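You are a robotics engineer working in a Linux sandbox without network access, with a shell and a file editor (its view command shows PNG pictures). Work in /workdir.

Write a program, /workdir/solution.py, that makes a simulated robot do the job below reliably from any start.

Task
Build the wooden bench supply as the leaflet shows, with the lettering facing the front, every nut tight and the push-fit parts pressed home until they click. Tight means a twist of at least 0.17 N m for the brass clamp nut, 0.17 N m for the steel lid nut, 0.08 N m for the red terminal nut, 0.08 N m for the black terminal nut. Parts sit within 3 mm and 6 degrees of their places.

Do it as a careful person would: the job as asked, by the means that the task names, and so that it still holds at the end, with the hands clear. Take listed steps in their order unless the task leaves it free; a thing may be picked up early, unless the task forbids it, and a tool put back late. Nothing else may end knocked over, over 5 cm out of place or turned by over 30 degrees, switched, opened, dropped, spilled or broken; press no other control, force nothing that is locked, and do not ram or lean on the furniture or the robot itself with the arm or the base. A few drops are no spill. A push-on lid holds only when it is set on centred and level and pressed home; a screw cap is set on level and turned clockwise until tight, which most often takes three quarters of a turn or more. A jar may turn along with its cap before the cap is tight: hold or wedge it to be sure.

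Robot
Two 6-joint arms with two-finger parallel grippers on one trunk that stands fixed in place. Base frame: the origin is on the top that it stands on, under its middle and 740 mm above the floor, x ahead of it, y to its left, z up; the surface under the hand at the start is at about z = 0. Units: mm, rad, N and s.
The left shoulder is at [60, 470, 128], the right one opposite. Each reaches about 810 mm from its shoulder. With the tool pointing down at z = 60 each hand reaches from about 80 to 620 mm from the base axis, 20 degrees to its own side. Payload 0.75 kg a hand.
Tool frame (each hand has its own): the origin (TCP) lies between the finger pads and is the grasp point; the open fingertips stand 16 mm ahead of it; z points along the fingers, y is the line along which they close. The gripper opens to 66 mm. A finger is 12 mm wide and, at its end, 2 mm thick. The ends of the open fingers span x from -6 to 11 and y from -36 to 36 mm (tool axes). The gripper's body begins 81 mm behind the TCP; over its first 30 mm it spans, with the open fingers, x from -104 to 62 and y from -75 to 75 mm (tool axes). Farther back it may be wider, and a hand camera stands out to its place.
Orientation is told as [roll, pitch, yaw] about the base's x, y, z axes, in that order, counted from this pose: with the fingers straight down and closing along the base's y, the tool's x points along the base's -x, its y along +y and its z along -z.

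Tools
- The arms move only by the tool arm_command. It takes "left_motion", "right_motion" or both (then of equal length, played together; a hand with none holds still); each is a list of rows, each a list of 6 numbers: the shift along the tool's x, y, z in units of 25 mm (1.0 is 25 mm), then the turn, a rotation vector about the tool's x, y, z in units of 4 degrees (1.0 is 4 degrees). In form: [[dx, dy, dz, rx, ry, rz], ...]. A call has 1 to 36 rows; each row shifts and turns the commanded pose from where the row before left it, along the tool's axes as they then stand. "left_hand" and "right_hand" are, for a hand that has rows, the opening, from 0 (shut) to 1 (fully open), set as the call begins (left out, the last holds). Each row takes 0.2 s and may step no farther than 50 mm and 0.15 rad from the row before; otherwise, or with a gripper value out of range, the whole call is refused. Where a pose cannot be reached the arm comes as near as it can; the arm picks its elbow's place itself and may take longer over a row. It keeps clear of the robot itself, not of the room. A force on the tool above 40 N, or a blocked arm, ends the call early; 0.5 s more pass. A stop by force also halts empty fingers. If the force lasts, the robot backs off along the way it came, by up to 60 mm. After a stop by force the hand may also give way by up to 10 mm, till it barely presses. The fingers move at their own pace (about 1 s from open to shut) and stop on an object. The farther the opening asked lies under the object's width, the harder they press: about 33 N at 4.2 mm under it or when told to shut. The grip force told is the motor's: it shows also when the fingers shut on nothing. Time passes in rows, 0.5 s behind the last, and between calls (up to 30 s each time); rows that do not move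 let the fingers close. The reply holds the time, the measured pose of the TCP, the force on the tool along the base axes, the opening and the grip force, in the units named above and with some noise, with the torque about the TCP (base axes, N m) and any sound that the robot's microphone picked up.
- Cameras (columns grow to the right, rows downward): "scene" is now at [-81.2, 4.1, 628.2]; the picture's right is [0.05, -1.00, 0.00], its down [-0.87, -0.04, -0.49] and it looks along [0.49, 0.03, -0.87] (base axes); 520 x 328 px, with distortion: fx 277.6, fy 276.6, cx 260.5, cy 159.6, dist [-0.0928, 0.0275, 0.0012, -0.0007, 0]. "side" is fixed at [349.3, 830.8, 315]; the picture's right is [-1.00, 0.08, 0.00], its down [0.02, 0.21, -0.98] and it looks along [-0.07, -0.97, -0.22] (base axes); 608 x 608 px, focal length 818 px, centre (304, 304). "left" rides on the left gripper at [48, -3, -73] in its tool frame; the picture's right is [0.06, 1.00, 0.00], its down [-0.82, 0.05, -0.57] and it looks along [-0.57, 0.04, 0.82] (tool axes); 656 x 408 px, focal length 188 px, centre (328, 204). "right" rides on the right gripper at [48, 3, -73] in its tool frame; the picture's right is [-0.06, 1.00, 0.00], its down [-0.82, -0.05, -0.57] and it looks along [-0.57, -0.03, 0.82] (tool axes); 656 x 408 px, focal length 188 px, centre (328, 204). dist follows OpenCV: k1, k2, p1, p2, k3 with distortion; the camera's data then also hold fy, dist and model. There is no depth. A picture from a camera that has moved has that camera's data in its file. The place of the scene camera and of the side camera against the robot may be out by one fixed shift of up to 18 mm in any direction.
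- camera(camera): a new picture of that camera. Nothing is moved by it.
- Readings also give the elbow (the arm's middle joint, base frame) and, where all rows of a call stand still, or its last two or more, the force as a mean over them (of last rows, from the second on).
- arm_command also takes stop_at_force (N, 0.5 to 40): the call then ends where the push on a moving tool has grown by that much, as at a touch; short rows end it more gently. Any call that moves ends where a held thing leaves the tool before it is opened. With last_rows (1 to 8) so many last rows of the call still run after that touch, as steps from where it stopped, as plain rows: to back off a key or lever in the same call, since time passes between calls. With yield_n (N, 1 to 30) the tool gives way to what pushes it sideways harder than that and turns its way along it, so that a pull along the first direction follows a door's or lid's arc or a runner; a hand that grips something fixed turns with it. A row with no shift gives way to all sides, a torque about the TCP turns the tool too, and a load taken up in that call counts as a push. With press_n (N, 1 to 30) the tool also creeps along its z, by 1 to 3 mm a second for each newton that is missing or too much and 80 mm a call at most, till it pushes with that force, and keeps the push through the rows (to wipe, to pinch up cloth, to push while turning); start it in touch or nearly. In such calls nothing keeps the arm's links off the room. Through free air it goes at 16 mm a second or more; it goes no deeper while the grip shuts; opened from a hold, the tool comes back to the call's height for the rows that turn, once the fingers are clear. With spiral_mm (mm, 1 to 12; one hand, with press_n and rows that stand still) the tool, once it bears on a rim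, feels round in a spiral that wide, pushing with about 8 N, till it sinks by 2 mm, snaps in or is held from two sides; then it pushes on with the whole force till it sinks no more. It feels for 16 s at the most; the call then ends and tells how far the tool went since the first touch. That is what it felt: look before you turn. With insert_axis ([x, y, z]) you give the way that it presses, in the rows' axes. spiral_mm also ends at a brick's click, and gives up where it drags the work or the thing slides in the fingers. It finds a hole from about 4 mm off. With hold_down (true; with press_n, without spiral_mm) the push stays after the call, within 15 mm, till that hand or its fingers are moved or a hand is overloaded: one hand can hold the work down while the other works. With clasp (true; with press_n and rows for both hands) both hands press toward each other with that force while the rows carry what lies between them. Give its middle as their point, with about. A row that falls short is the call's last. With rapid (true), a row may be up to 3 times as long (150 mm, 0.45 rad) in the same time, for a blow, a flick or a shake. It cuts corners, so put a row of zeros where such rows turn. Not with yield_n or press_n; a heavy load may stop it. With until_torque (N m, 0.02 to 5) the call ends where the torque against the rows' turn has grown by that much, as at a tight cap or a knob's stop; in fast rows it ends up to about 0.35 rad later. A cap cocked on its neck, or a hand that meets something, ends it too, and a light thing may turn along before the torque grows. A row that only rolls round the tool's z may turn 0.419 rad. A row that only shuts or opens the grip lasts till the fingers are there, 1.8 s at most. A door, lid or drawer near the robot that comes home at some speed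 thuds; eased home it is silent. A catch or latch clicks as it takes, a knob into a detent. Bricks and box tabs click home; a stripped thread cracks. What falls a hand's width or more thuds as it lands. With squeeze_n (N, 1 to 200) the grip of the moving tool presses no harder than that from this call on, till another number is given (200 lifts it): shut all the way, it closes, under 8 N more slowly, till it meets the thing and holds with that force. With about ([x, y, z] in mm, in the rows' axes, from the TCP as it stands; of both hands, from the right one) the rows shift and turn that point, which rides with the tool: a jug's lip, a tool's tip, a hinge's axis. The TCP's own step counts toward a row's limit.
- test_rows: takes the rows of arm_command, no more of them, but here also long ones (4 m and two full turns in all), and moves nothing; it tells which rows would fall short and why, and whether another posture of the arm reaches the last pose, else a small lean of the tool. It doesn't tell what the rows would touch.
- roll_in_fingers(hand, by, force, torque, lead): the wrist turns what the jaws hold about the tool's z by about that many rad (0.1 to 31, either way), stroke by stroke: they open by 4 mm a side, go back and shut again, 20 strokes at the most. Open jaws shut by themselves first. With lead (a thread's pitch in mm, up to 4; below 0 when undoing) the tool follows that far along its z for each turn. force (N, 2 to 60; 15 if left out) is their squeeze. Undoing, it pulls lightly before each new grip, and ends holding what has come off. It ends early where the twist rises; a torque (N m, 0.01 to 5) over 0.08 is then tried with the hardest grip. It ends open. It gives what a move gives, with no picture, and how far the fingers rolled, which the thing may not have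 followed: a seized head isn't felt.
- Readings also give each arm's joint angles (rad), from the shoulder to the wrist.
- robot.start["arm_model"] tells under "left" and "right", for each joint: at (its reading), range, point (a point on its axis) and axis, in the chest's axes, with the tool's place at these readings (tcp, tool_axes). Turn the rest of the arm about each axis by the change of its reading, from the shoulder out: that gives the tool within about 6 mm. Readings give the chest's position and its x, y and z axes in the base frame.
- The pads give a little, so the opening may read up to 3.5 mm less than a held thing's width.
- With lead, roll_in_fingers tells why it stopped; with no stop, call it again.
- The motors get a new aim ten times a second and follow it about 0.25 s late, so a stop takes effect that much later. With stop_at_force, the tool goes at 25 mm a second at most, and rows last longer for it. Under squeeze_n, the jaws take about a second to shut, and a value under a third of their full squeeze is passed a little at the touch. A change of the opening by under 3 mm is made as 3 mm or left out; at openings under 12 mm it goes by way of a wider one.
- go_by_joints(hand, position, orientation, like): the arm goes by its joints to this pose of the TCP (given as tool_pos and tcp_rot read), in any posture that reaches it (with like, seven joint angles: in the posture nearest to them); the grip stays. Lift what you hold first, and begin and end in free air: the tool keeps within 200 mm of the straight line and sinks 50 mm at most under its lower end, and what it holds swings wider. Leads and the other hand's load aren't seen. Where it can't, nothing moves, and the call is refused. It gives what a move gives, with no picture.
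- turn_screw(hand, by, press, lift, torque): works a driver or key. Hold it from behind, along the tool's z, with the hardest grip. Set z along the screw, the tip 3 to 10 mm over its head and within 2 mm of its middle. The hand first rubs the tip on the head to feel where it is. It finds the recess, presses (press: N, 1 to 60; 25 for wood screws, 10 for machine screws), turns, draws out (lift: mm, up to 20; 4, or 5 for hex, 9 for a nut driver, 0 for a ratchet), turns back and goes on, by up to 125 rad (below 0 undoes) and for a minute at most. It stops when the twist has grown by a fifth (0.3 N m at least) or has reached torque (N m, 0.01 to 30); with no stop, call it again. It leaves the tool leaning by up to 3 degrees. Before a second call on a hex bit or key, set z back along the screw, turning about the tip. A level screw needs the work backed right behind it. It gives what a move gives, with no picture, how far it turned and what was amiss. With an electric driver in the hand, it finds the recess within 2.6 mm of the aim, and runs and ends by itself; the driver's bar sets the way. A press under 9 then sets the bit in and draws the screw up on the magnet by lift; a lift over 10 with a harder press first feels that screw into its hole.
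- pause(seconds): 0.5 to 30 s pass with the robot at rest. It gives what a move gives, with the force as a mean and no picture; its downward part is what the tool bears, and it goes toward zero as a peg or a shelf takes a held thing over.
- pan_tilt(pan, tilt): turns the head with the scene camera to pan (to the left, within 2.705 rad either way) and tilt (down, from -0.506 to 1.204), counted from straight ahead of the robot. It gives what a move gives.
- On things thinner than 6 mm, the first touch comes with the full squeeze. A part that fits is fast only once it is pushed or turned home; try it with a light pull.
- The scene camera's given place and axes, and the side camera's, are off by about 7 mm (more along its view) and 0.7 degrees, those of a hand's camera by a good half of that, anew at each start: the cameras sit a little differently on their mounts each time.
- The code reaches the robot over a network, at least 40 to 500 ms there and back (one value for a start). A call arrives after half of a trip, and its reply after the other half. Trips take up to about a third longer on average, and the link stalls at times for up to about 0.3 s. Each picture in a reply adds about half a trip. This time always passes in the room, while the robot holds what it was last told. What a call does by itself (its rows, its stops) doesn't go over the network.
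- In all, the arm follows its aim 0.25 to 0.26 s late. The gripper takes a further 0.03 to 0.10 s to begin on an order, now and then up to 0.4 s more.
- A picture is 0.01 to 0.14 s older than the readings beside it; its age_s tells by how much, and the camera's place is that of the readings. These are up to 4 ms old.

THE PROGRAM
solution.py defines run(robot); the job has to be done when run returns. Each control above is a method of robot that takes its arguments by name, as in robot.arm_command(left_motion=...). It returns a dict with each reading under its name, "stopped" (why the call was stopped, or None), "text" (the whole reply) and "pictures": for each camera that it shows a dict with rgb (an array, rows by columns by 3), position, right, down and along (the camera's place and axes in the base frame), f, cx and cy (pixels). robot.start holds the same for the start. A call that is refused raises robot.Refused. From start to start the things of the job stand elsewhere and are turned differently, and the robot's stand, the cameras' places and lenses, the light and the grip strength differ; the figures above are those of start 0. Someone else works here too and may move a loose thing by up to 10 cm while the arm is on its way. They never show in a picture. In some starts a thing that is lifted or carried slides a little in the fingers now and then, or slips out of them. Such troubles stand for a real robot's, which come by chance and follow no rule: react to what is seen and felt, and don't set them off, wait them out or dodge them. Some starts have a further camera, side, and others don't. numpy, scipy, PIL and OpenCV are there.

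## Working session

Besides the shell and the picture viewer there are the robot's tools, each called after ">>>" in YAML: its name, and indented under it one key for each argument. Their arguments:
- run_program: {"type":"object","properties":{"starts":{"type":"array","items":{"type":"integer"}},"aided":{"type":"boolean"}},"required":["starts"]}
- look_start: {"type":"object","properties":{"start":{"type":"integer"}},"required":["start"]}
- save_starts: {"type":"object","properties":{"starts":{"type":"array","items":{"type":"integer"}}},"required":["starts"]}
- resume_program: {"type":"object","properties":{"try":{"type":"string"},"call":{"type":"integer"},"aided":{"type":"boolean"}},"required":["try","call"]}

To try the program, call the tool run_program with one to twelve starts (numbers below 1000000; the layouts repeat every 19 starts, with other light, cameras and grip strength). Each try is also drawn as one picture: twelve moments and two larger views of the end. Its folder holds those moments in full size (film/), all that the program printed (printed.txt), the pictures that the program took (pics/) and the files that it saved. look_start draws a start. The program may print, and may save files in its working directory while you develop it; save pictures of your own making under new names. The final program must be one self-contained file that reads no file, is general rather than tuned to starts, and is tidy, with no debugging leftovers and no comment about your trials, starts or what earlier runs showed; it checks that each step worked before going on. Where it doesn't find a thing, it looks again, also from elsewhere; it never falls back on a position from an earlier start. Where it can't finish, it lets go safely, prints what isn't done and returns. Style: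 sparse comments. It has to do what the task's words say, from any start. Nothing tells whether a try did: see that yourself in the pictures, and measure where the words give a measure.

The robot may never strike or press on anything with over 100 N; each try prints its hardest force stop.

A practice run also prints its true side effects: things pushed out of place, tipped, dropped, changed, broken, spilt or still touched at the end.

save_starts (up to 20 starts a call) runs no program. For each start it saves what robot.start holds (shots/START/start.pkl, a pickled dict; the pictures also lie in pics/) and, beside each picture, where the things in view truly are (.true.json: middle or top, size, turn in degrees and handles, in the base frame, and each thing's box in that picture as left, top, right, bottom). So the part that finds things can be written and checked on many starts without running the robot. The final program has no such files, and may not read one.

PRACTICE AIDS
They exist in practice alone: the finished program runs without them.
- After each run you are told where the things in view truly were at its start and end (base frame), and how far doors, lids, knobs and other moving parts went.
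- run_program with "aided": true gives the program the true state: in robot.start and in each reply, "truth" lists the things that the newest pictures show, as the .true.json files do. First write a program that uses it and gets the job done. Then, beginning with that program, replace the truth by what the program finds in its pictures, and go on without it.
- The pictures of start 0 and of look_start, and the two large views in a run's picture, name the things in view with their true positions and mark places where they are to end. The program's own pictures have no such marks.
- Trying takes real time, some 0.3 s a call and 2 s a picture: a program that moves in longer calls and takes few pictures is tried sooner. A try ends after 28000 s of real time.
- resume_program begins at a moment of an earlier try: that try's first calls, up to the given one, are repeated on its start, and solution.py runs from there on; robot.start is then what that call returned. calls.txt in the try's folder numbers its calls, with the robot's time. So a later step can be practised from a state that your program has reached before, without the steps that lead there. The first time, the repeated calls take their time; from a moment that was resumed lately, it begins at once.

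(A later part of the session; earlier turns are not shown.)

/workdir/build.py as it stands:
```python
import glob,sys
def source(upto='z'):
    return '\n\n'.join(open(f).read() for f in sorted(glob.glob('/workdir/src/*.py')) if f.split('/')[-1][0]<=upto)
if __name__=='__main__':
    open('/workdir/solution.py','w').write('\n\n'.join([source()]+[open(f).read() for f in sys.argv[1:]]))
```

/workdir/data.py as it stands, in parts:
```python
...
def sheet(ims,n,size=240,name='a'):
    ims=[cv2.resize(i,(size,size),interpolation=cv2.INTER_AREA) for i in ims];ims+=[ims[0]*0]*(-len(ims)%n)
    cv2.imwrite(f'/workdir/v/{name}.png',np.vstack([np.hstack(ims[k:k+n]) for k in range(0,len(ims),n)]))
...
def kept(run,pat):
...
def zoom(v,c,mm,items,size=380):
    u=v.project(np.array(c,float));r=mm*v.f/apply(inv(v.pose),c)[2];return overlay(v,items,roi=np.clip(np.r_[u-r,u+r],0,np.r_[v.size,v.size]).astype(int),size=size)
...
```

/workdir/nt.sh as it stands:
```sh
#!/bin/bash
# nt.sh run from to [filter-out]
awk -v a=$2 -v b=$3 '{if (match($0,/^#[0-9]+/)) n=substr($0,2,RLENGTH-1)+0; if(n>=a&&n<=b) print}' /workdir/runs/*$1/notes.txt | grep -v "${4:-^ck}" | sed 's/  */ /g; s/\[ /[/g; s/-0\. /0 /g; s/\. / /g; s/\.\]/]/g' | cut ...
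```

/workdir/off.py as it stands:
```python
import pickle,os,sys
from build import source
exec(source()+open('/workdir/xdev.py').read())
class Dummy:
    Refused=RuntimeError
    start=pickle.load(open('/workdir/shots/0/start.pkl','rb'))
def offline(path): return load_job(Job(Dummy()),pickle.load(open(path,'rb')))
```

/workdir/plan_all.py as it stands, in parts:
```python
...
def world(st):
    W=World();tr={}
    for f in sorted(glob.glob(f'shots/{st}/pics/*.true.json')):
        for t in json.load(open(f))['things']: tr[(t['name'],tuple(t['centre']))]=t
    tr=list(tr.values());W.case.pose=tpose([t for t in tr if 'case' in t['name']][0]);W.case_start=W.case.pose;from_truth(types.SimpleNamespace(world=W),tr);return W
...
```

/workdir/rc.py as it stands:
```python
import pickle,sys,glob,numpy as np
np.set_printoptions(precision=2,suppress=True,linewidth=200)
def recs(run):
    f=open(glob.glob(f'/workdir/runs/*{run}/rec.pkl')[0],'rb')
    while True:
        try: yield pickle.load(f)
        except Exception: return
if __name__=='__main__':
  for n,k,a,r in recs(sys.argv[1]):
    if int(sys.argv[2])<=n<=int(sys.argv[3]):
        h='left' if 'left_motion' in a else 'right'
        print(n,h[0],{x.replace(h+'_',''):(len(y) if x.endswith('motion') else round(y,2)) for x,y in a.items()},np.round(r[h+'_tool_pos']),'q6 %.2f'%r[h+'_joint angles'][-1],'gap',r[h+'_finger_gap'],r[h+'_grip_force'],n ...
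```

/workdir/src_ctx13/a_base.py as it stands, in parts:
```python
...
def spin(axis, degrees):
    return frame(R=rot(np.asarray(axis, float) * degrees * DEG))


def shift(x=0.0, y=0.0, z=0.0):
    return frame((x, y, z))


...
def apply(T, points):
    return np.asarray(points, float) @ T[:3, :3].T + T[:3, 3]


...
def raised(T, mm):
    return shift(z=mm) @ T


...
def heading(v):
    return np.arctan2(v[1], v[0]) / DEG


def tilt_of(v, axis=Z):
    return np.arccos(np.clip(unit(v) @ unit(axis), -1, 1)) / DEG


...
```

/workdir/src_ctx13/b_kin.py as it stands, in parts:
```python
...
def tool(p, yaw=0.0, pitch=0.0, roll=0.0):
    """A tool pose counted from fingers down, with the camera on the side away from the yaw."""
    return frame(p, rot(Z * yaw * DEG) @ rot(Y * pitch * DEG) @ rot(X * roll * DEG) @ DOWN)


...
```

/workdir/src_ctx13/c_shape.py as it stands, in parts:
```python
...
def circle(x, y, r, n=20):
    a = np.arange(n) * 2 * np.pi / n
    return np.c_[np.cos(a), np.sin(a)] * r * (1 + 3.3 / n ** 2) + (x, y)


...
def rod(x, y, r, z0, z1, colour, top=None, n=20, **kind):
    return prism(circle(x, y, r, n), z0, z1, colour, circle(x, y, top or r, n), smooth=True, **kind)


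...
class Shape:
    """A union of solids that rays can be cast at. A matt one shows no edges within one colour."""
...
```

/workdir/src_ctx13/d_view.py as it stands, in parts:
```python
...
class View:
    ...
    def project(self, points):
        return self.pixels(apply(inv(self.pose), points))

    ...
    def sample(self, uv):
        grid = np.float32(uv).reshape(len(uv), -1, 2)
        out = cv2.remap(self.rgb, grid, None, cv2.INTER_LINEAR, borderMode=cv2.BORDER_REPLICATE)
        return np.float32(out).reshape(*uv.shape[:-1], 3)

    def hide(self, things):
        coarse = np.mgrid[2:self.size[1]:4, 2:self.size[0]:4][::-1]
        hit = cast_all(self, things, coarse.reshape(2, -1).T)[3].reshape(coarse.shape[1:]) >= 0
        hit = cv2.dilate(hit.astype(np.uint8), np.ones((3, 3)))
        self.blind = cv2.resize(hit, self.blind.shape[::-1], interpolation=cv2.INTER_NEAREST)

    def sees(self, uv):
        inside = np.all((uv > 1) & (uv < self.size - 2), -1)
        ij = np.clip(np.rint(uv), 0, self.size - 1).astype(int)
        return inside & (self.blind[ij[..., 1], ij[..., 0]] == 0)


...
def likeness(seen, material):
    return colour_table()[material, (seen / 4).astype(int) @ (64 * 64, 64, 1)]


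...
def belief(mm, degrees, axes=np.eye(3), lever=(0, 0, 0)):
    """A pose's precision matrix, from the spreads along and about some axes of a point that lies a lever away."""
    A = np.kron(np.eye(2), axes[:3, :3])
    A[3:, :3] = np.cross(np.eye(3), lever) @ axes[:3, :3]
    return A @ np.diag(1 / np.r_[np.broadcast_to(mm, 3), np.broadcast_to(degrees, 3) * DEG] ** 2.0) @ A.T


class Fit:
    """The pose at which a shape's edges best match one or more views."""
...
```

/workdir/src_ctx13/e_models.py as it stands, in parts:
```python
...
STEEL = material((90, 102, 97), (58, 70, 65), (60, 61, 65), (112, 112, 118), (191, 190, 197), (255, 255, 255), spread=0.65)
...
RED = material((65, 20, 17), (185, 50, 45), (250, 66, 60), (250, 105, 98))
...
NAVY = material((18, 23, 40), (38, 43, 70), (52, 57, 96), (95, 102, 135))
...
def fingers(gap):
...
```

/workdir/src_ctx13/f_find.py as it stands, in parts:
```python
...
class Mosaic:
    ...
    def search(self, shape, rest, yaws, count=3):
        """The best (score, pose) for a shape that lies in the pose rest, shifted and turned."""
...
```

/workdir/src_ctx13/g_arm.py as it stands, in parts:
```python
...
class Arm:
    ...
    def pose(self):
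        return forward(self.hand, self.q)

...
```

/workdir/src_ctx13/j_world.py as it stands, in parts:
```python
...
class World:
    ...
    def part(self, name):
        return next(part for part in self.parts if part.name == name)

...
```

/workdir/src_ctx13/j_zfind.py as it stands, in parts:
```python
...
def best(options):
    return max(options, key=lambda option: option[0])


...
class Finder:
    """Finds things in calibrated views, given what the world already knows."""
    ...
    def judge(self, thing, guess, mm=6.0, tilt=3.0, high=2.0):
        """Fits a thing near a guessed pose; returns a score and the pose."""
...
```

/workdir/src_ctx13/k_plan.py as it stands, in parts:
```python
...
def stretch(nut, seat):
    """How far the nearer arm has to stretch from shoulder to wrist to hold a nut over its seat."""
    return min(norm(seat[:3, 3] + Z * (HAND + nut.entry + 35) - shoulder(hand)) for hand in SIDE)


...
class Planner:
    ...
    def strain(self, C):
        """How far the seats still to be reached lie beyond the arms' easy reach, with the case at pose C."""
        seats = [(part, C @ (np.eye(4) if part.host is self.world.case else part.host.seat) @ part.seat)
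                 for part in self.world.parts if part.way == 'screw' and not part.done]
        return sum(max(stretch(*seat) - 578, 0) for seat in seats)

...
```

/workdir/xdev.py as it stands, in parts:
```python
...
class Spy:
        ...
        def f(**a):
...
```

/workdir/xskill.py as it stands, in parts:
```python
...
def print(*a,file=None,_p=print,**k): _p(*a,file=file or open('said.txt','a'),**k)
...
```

View /workdir/v/a.png

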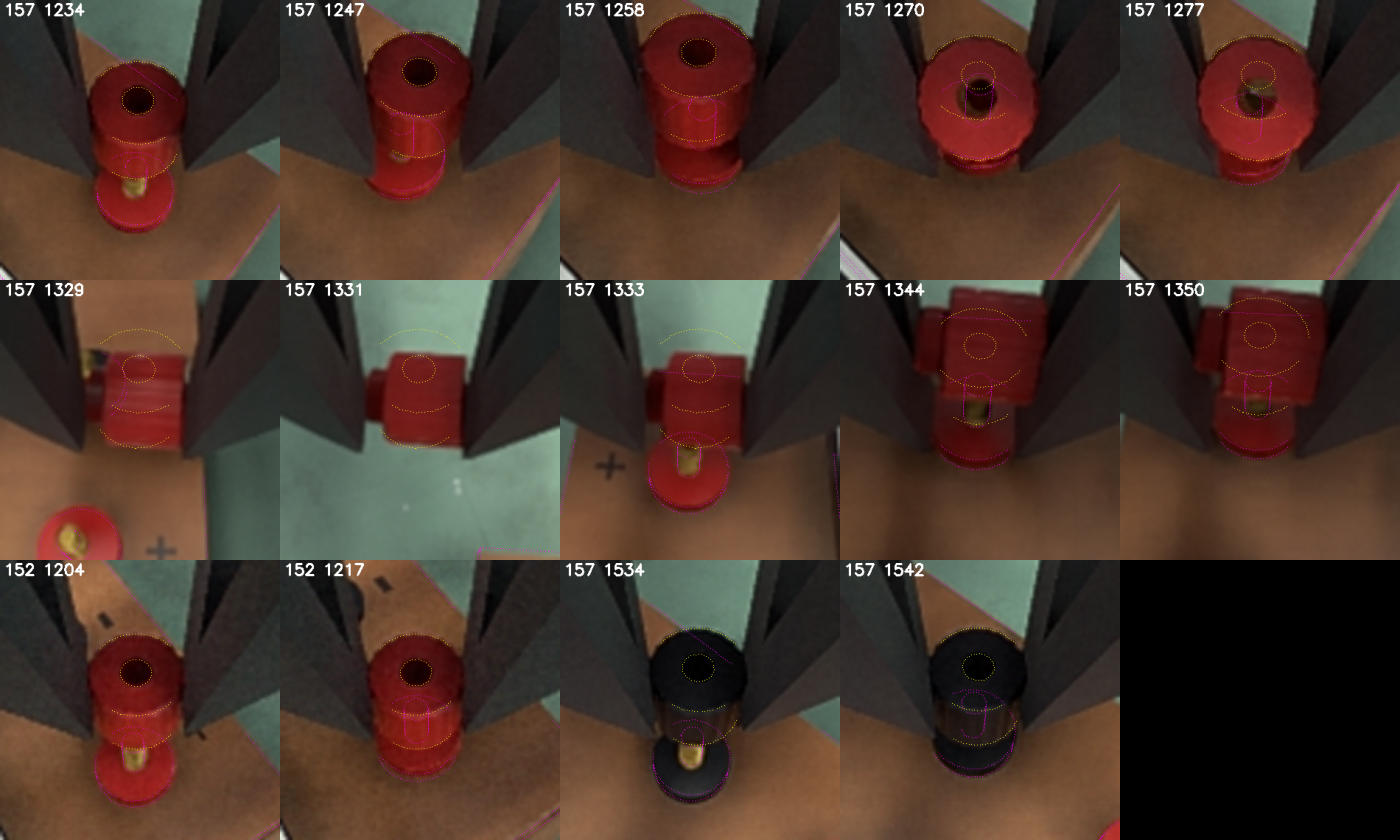

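```bash
cd /workdir && cat > t.py <<'E'
from data import *
for st in (152,154,155,156,159,161,162,163,166,167):
  for nm in('red','black'):
    for d in kept('041_start%d'%st,'measure_'+nm)[:1]:
        W=d['W'];p=W.part(nm+' nut')
        if p.local is None or p.pose[2,3]>30: continue
        F=max((Fit(p.shape,d['views'],raised(p.pose,z),belief((6,6,20),.2),(),(6,3,2),spacing=1.5) for z in(0,2,4)),key=lambda f:f.score)
        print(st,nm,'%.1f -> %.1f  score %.2f'%(p.pose[2,3],F.pose[2,3],F.score))
ims=[]
for d in kept('041_start157','hold_red')[5:11]:
    v=d['views'][-1];best=None
    for foot,total in itertools.product((3,4,5,6),(15,16,17,18,19)):
        s=Shape([rod(0,0,4.5,0,foot,RED),rod(0,0,8.1,foot,total,RED)])
        for sg in(1,-1):
          for x,z in((0,12),(0,16),(-5,12)):
            G=v.tool@shift(x,0,z)@spin(X,90*sg)@shift(z=-total/2);F=Fit(s,[v],G,belief((3,1,3),3,v.tool),spacing=1.5)
            if best is None or F.score>best[0]: best=(F.score,foot,total,s,F.pose)
    print(d['file'],v.gap,best[:3]);ims.append(zoom(v,apply(best[4],(0,0,8)),16,[(best[3],best[4])]))
sheet(ims,3,380)
E
python3 t.py;  ./nt.sh 041_start157 1320 1334
```

```text
152 red 5.5 -> 5.9  score 0.42
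152 black 5.9 -> 6.0  score 0.64
154 red 5.0 -> 2.5  score 0.01
154 black 4.9 -> 5.0  score 0.63
155 red 6.8 -> 7.3  score 0.55
155 black 5.6 -> 5.7  score 0.69
156 red 6.3 -> 6.5  score 0.62
156 black 5.5 -> 5.5  score 0.64
159 red 6.5 -> 6.6  score 0.48
159 black 5.5 -> 5.6  score 0.61
161 red 7.2 -> 7.9  score 0.48
161 black 5.6 -> 5.7  score 0.48
162 red 5.8 -> 6.0  score 0.32
162 black 5.6 -> 5.7  score 0.57
163 red 4.3 -> 4.4  score 0.36
163 black 5.0 -> 5.1  score 0.50
166 red 4.2 -> 4.3  score 0.29
166 black 6.0 -> 6.2  score 0.68
167 red 5.5 -> 5.6  score 0.49
167 black 5.6 -> 5.7  score 0.67
1270_hold_red_nut 16.0 (np.float64(0.42999810687336054), 3, 19)
1277_hold_red_nut 16.0 (np.float64(0.36698342262416134), 3, 17)
1329_hold_red_nut 16.0 (np.float64(0.6868289782649878), 5, 18)
1331_hold_red_nut 16.0 (np.float64(0.7077857515629383), 5, 17)
1333_hold_red_nut 16.0 (np.float64(0.6354663428656572), 6, 19)
1344_hold_red_nut 16.0 (np.float64(0.4720851038820329), 3, 19)
#1320 measure red nut True 0.40 [2.2 1.5 3.2 7.1 -9.9 -0.1]
#1329 hold 0.15 [-0.9 -0.1 -4.3 0 0.2 0 ] 17.2
#1329 fetch red nut left True lean 8 [-1 -0.1 -5.2 0 -0.1 0 ]
#1331 hold 0.12 [0 0 0 0 0 -0] 17.2
#1331 track case 0.49 n534 [-0.4 -1.4 -0.7 -0.2 0.3 -0.1]
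#1333 hold 0.09 [0 0 0 0 0 -0] 17.2
#1333 track lid 0.43 n1119 [-0.1 0.2 0.5 -0.1 -0.2 0.2]
#1333 presented [-0.8 -0.8 18.4 -0.2 -0.2 0.5] 
```

View /workdir/v/a.png

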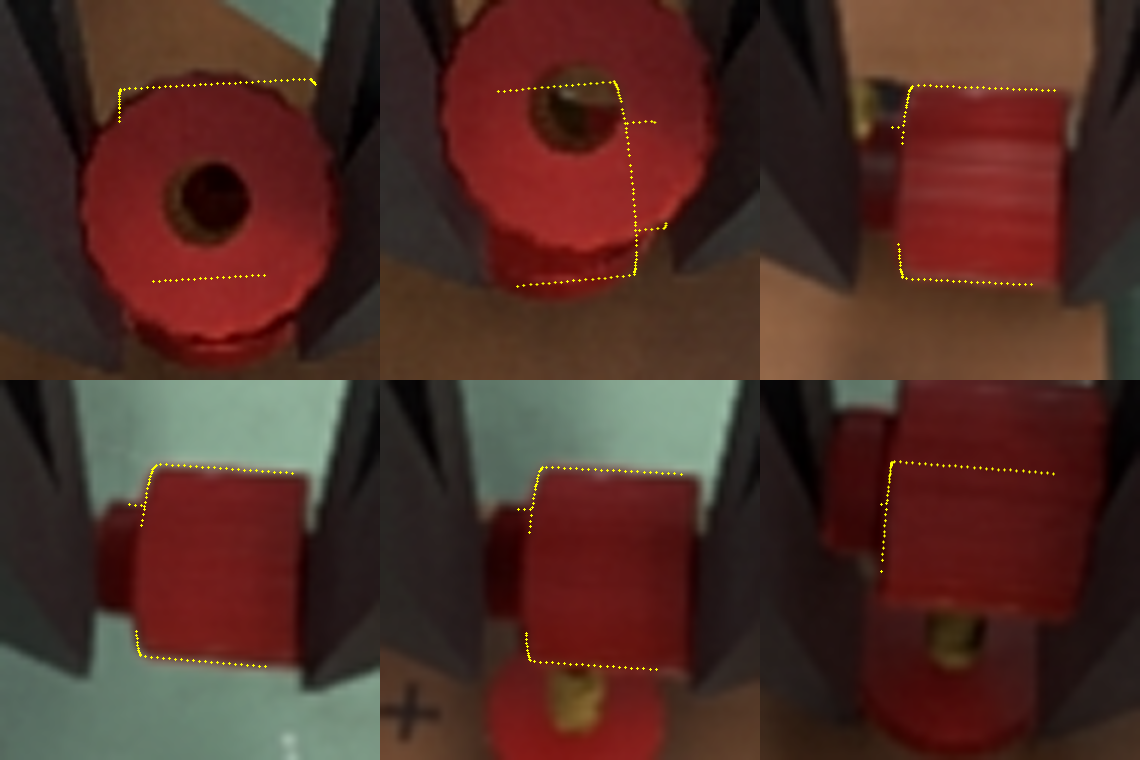

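```bash
cd /workdir; grep -h "crack\|thud" runs/041*/said.txt; python3 - <<'E'
import re,glob,collections,numpy as np
S=collections.defaultdict(list)
for f in glob.glob('runs/04[01]*/notes.txt')+glob.glob('runs/038*/notes.txt'):
    L=open(f).read().split('\n')
    for a,b in zip(L,L[1:]):
        m=re.search(r'fetch (.*) (left|right) True',b);h=re.search(r'hold (\S+)',a)
        if m and h: S[m.group(1)].append(float(h.group(1)))
for k,v in S.items(): print(k,len(v),np.sort(v)[:7],np.median(v))
E
```

```text
transformer 36 [0.16 0.22 0.25 0.26 0.26 0.28 0.29] 0.355
disc 33 [0.38 0.51 0.52 0.52 0.56 0.57 0.57] 0.64
brass nut 42 [0.26 0.41 0.44 0.44 0.46 0.47 0.47] 0.535
board 37 [0.52 0.52 0.52 0.53 0.53 0.54 0.54] 0.63
heat sink 36 [0.13 0.15 0.24 0.43 0.47 0.49 0.5 ] 0.54
capacitor 34 [0.2  0.23 0.23 0.24 0.3  0.3  0.3 ] 0.36
back panel 30 [0.21 0.28 0.37 0.41 0.42 0.43 0.49] 0.59
front panel 28 [0.5  0.5  0.51 0.53 0.57 0.57 0.58] 0.625
lid 27 [0.48 0.5  0.51 0.53 0.54 0.54 0.54] 0.56
lid nut 89 [0.31 0.32 0.32 0.32 0.33 0.33 0.34] 0.5
outlet 60 [0.36 0.38 0.39 0.39 0.39 0.41 0.41] 0.515
voltmeter 27 [0.48 0.57 0.58 0.58 0.59 0.59 0.6 ] 0.63
switch 61 [0.28 0.34 0.38 0.39 0.42 0.42 0.43] 0.53
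red nut 32 [0.15 0.16 0.35 0.37 0.38 0.39 0.39] 0.525
black nut 25 [0.59 0.62 0.62 0.64 0.64 0.64 0.65] 0.68
knob 23 [0.43 0.43 0.44 0.44 0.54 0.55 0.55] 0.62
```

```bash
cd /workdir && cat > t.py <<'E'
from data import *
def endlight(V,T):
    out=[]
    for v in V:
        for z,n in((30,1),(0,-1)):
            c=apply(T,(0,0,z));a=tilt_of(v.pose[:3,3]-c,n*T[:3,2])
            if a<80:
                uv=v.project(apply(T,np.c_[circle(0,0,5,12),[z]*12]));s=v.sample(uv[None])[0]
                out.append('%s%d:%d/%.2f/%.2f'%('T' if n>0 else 'B',a,np.median(s.mean(1)),likeness(s,STEEL).mean(),likeness(s,NAVY).mean()))
    return out
for r in sorted(glob.glob('runs/04[01]*')+glob.glob('runs/038*')):
    for d in kept(r[5:],'measure_capac'):
        W=d['W'];p=W.part('capacitor')
        if p.local is None: continue
        F=Finder(W,d['views']);T=p.pose;s=F.judge(p,T)[0]
        if s<.1: continue
        f=F.judge(p,T@shift(z=15)@spin(X,180)@shift(z=-15))[0]
        print(r[5:],d['file'][:4],'%.2f flip %.2f'%(s,f),'<<' if f>.9*s else '',*endlight(d['views'],T))
E
python3 t.py
```

```text
038_start114 0398 0.62 flip 0.54  B73:53/0.44/0.48
038_start116 0503 0.68 flip 0.60  B70:46/0.27/0.73
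038_start117 0715 0.52 flip 0.47 
038_start117 0720 0.53 flip 0.44  B76:44/0.32/0.10
038_start117 0725 0.53 flip 0.48 <<
038_start117 0730 0.52 flip 0.46  B76:50/0.38/0.09
038_start117 0735 0.56 flip 0.53 <<
038_start118 0479 0.68 flip 0.63 <<
038_start119 0485 0.59 flip 0.56 <<
038_start119 0490 0.46 flip 0.41  T51:81/0.97/0.08 T67:62/0.92/0.13
038_start119 0495 0.48 flip 0.42  T51:88/0.97/0.10 T67:62/0.92/0.14
038_start120 0551 0.61 flip 0.58 <<
038_start121 0400 0.66 flip 0.58  B75:47/0.26/0.52
038_start122 0441 0.71 flip 0.56  B54:34/0.26/0.78 B63:36/0.09/0.92
040_start123 0457 0.55 flip 0.52 <<
040_start124 0534 0.65 flip 0.56  B74:46/0.35/0.51
040_start125 0593 0.56 flip 0.54 << T79:58/0.85/0.11
040_start128 0552 0.66 flip 0.57  B70:49/0.36/0.63
040_start129 0453 0.66 flip 0.57  B72:46/0.17/0.85
040_start131 1130 0.51 flip 0.52 << B67:72/0.99/0.15
040_start131 1135 0.52 flip 0.54 << B72:75/0.98/0.15
040_start131 1163 0.38 flip 0.34  B75:39/0.11/0.46 B72:35/0.11/0.55
040_start131 1193 0.22 flip 0.22 <<
040_start131 1211 0.44 flip 0.41 << B63:50/0.36/0.09
040_start131 1275 0.56 flip 0.47  B67:33/0.18/0.67
040_start131 1350 0.48 flip 0.54 << B70:58/0.89/0.16
040_start136 0469 0.61 flip 0.58 <<
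040_start136 0474 0.59 flip 0.58 <<
040_start138 0488 0.50 flip 0.44  T51:73/0.95/0.08 T67:65/0.96/0.14
040_start139 0480 0.58 flip 0.57 <<
041_start152 0398 0.60 flip 0.51  B72:40/0.30/0.53
041_start154 0669 0.64 flip 0.54  B70:49/0.28/0.72
041_start155 0596 0.55 flip 0.46  B78:67/0.27/0.04 B61:35/0.36/0.32
041_start155 0601 0.53 flip 0.46  B74:40/0.23/0.32
041_start155 0606 0.51 flip 0.53 <<
041_start155 0611 0.53 flip 0.50 <<
041_start155 0616 0.53 flip 0.55 <<
041_start155 0621 0.54 flip 0.56 << T78:66/0.98/0.11
041_start155 0626 0.52 flip 0.57 <<
041_start156 0513 0.66 flip 0.62 <<
041_start157 0422 0.54 flip 0.57 << B72:69/1.00/0.11
041_start159 0432 0.66 flip 0.54  B71:40/0.26/0.64
041_start161 0424 0.56 flip 0.55 <<
041_start161 0429 0.55 flip 0.55 << T78:62/0.96/0.11
041_start162 0531 0.64 flip 0.54  B72:53/0.44/0.56
041_start163 0507 0.55 flip 0.52 << T78:84/0.99/0.10
041_start164 0615 0.65 flip 0.60 <<
041_start164 0621 0.61 flip 0.59 << T74:85/0.99/0.09
041_start164 0647 0.54 flip 0.51 << T58:68/1.00/0.12 T77:57/0.85/0.17
041_start166 0481 0.65 flip 0.55  B71:38/0.26/0.58
041_start167 0534 0.62 flip 0.54  B72:38/0.25/0.69
```

```bash
cd /workdir && cat > t.py <<'E'
from data import *
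def votes(V,T):
    return [(likeness(v.sample(uv[None]),STEEL).mean()-.65)*way for v in V for z,way in((30,1),(0,-1)) for uv in[v.project(apply(T,np.c_[circle(0,0,5,12),[z]*12]))]
       if tilt_of(v.pose[:3,3]-apply(T,Z*z),way*T[:3,2])<76 and v.sees(uv).all()]
for r in sorted(glob.glob('runs/04[01]*')+glob.glob('runs/038*')):
    o=[]
    for d in kept(r[5:],'hold_capac')[:14]:
        v=d['views'][0];v.hide([(fingers(v.gap),v.tool)]);a=votes([v],v.tool@d['local']);o.append('%d'%(100*a[0]) if a else '.')
    print(r[5:],*o)
E
python3 t.py; cat dall.sh det.py
```

```text
038_start114 39 47 33 33 33 34 33
038_start116 56 57 34 34 34 34 34 34
038_start117 33 34 34 32 32 31 33 34 34
038_start118 . . 22 33 26 32 27 30 31 29
038_start119 34 30 34 34
038_start120 15 32 34 34 34 34 34 34 34 34 34
038_start121 62 54 33 33 34 30 34
038_start122 63 64 34 34 34 34 34 34
040_start123 . . 34 28 28 33 33 32
040_start124 61 63 34 34 34 34 34
040_start125 33 28 34 34 34 34 34 34 34 34 34 34 34 34
040_start126
040_start128 50 60 34 11 18 10 10 34
040_start129 62 52 32 33 34 32 34
040_start130
040_start131 -26 55 63 56 63 50 -64 -64 62 63 32 32 34 -33
040_start132
040_start136 30 34 34 34 34 34 34 34
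040_start138 31 24 34 34 34 34 34 34
040_start139 25 29 34 33 33 33 34
041_start152 58 60 34 34 34 34 34 34 34 34 34
041_start154 56 61 34 33 33 33 33 34
041_start155 33 34 34 34 33 34 34 33 29
041_start156 . . 33 33 34 33 34 34
041_start157 -34 51 -63 -64 -63 -62 -63 -63
041_start159 52 63 34 34 34 34 34 34
041_start161 29 33 34 24 21 25 18
041_start162 55 57 34 30 29 32 32 29
041_start163 33 19 33 34 34 34 34 34
041_start164 . . 34 24 34 34 34 34 34 34 34 34 34 34
041_start166 46 54 34 30 33 34 34 34 22 21 20 10 21 24
041_start167 63 62 33 31 30 31 34
cd /workdir; export OMP_NUM_THREADS=1 OPENBLAS_NUM_THREADS=1; (python3 det.py 2 3 8 10 13 16 19 > v/d1.txt 2>&1 & python3 det.py 23 24 25 28 30 33 > v/d2.txt 2>&1; wait); cat v/d1.txt v/d2.txt
from data import *
import sys,types
exec(open('xdev.py').read())
np.set_printoptions(precision=2,suppress=True,linewidth=170)
def truth_world(tr):
    W=World();W.case.pose=tpose([t for t in tr if 'case' in t['name']][0]);from_truth(types.SimpleNamespace(world=W),tr);return W
def detect(st):
    V,tr,C=survey_data(st);TW=truth_world(tr);W=World();W.case.pose=TW.case.pose if C is None else C;t0=time.time()
    for v in V:
        if not hasattr(v,'tool'): v.tool,v.gap=v.pose@inv(frame((48,3 if v.hand=='right' else -3,-73),np.c_[[-.06*SIDE[v.hand],1,0],[-.82,-.05*SIDE[v.hand],-.57],[-.57,-.035*SIDE[v.hand],.82]])),66
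    L=leaflet_solids(Mosaic(V,0));W.add_fixture('leaflet',L);F=Finder(W,V);F.find_all();o=[]
    for t in [W.rack]+W.parts:
        if t.local is not None: t.score=F.judge(t,t.pose)[0]
        if t.local is None: o.append(t.name.upper()+' MISSING');continue
        U=[u for u in TW.things if u.name==t.name and u.local is not None]
        if not U: o.append('%s %.2f@%d,%d'%(t.name[:3],t.score,*t.middle[:2]));continue
        u=min(U,key=lambda u:norm(u.middle-t.middle));d=norm(u.middle-t.middle);a=norm(rotvec(inv(u.pose)@t.pose))/DEG*(t.turns is not ANY_TURN)
        (d>11 or a>8 or t.score<.4 or t.name in('lid nut','knob')) and o.append('%s %.2f'%(t.name[:4],t.score)+(' !!%.0f/%.0f'%(d,a) if d>11 or a>8 else ''))
    print(st,'leaf',L[0].low[[0,2],:2].ravel()[[0,1,3]],'wall',wall_distance(V),' '.join(o),'%.0fs'%(time.time()-t0),flush=True)
    return W,TW,V,F
if __name__=='__main__':
    for st in list(map(int,sys.argv[1:])) or STS: detect(st)
```

```bash
cd /workdir && grep -h "^#[0-9]* \(heat sink\|capacitor\|outlet\|voltmeter\|switch\|knob\) " runs/03[6-9]*/sum.txt runs/04*/sum.txt | grep -v TROUBLE | awk '{if($0~/snap/)n++; else print} END{print n" with a click"}'; cat > t.py <<'E'
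from off import *
import glob
for r in sorted(glob.glob('runs/041*')):
    j=offline(r+'/ck_prep.pkl');P=j.planner;c=j.world.case
    o=[]
    for ck in('prep','done0','done2','done5','done7'):
        j=offline(r+f'/ck_{ck}.pkl');c=j.world.case;o.append('%.0f@%.0f,%.0f,%.0f'%(j.planner.strain(c.pose),*c.pose[:2,3],heading(c.pose[:3,0])))
    print(r[-3:],*o,[round(stretch(p,p.seated if p.host is c else c.pose@p.host.seat@p.seat)) for p in j.world.parts if p.way=='screw'])
E
python3 t.py
```

```text
#516 capacitor  true 2 2 5 yaw 129 tilt 180 262s fetch2 find1 press2
156 with a click
152 0@280,-3,-94 0@279,-1,-93 0@279,-1,-93 0@278,-3,-93 0@279,-1,-93 [559, 545, 535, 493, 526]
154 33@338,-57,-90 1@323,-88,-90 0@323,-89,-90 0@324,-90,-91 0@329,-92,-93 [514, 578, 500, 518, 485]
155 36@337,46,-85 14@339,28,-91 11@338,22,-90 12@333,20,-86 12@330,20,-84 [569, 547, 590, 500, 534]
156 20@331,-69,-92 11@322,-74,-90 0@314,-83,-89 0@313,-83,-89 1@315,-82,-90 [515, 579, 501, 519, 485]
157 0@264,-35,-88 0@264,-34,-88 0@264,-34,-88 0@265,-35,-88 0@262,-33,-86 [529, 553, 511, 520, 505]
159 7@300,-64,-89 7@300,-64,-89 4@295,-66,-87 2@294,-68,-87 2@297,-69,-89 [516, 580, 501, 521, 488]
161 0@212,-70,-84 0@211,-72,-84 0@212,-73,-85 0@211,-72,-85 0@213,-74,-87 [473, 539, 454, 493, 458]
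162 9@299,-57,-97 9@300,-58,-96 6@303,-65,-95 6@303,-64,-96 10@302,-60,-95 [523, 588, 504, 538, 503]
163 0@202,-85,-69 0@202,-85,-70 0@203,-85,-69 0@202,-85,-69 0@202,-85,-68 [469, 531, 465, 460, 430]
164 44@362,56,-95 18@344,42,-99 13@343,41,-102 5@340,42,-107 7@341,43,-107 [568, 566, 585, 479, 503]
166 18@316,-49,-89 1@295,-41,-89 0@295,-40,-89 1@296,-39,-90 0@295,-37,-91 [539, 578, 520, 529, 516]
167 3@312,43,-97 4@312,44,-97 4@310,47,-98 3@309,44,-97 4@309,45,-97 [544, 532, 582, 464, 495]
```

```bash
cd /workdir && cat ed.py && cat > t.py <<'E'
from rc import *
import re
F=[]
for r in sorted(glob.glob('runs/041*')):
    R={n:(a,x) for n,k,a,x in recs(r[5:])};part=None
    L=open(r+'/notes.txt').read().split('\n')
    for i,l in enumerate(L):
        m=re.match(r'#(\d+)\s+close_in\((\d+)\)(.*)',l)
        if m and int(m.group(1)) in R:
            n=int(m.group(1));a,x=R[n];h='left' if 'left_motion' in a else 'right'
            nm=next((k.split()[2] for k in L[i:] if k.startswith('== ')),'')
            F.append((x[h+'_ft_force'][2],r[-3:],n,nm,m.group(2),m.group(3)[:20]))
print(len(F),np.percentile([f[0] for f in F],[5,50,75,90,95]))
for f in sorted(F)[-25:]: print(*f)
import collections
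c=collections.defaultdict(list)
for f in F: c[f[3]].append(int(f[4]))
print({k:(len(v),np.mean(v).round(1)) for k,v in c.items()})
E
python3 t.py
```

```text
def sub(path, old, new, count=1):
    path='/workdir/src/'+[f for f in __import__('os').listdir('/workdir/src') if f.startswith(path)][0]
    s=open(path).read(); assert old in s,(path,old); open(path,'w').write(s.replace(old,new,count))
def between(path, a, b, new):
    path='/workdir/src/'+[f for f in __import__('os').listdir('/workdir/src') if f.startswith(path)][0]
    s=open(path).read(); i=s.index(a); j=len(s) if b is None else s.index(b,i+1); open(path,'w').write(s[:i]+new+s[j:])
386 [-2.7   0.3   1.4   2.3   3.33]
2.7 167 1052 outlet 2  [ -35.7 -213.4  -66
2.8 154 1266 outlet 2  [-171.1 -156.7  -63
2.8 162 421 board 3  [-147.3 -150.4  -20
3.0 152 1142 switch 4  [223.7 164.9 -65.7 
3.1 155 1398 switch 2  [104.3 -50.7 -65.7 
3.4 157 1061 outlet 2  [-268.7  -96.9  -67
3.6 157 897 lid 2  [-191.3 -145.   -77
3.7 163 1218 red 8  [-1.6 -0.4  4.6  0.
3.8 152 1047 outlet 2  [179.1 157.4 -62.9 
4.1 164 1586  6  [-228.8 -195.     4
4.4 166 448 heat 4  [-0.3  0.3  8.2  0.
5.1 154 232 brass 2  [ -68.8 -215.4  -45
8.6 157 1267 black 8  [-1.7 -0.6  9.4 -0.
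10.4 156 1307 red 5  [-160.9  -64.6  -81
10.5 167 1215 red 4  [  56.3 -141.5  -83
10.6 164 1487  4  [ -69.5 -219.5  -73
13.7 159 1230 red 4  [ -42.6 -106.7  -82
16.0 167 1375 black 4  [140.6 -24.1 -81.9 
18.0 157 1243 black 8  [ 0.6 -0.7 11.5 -0.
20.3 161 1115 red 8  [ 0.2 -1.5 11.1  1.
24.1 157 1342 black 8  [-0.1  2.1 12.7 -0.
26.8 164 1574  6  [-228.5 -194.1    5
31.1 164 1526  6  [-226.5 -193.3    6
31.3 164 1562  6  [-227.4 -194.6    5
31.3 164 1600  6  [-228.7 -195.8    5
{'transformer': (15, np.float64(4.1)), 'disc': (21, np.float64(5.4)), 'brass': (23, np.float64(4.0)), 'board': (20, np.float64(4.0)), 'heat': (21, np.float64(4.7)), 'capacitor': (53, np.float64(4.2)), 'back': (20, np.float64(5.5)), 'front': (15, np.float64(4.3)), 'lid': (53, np.float64(4.0)), 'outlet': (28, np.float64(3.6)), 'voltmeter': (13, np.float64(4.4)), 'switch': (32, np.float64(3.4)), 'red': (13, np.float64(6.2)), 'black': (30, np.float64(5.3)), 'knob': (11, np.float64(5.0)), '': (18, np.float64(5.1))}
```

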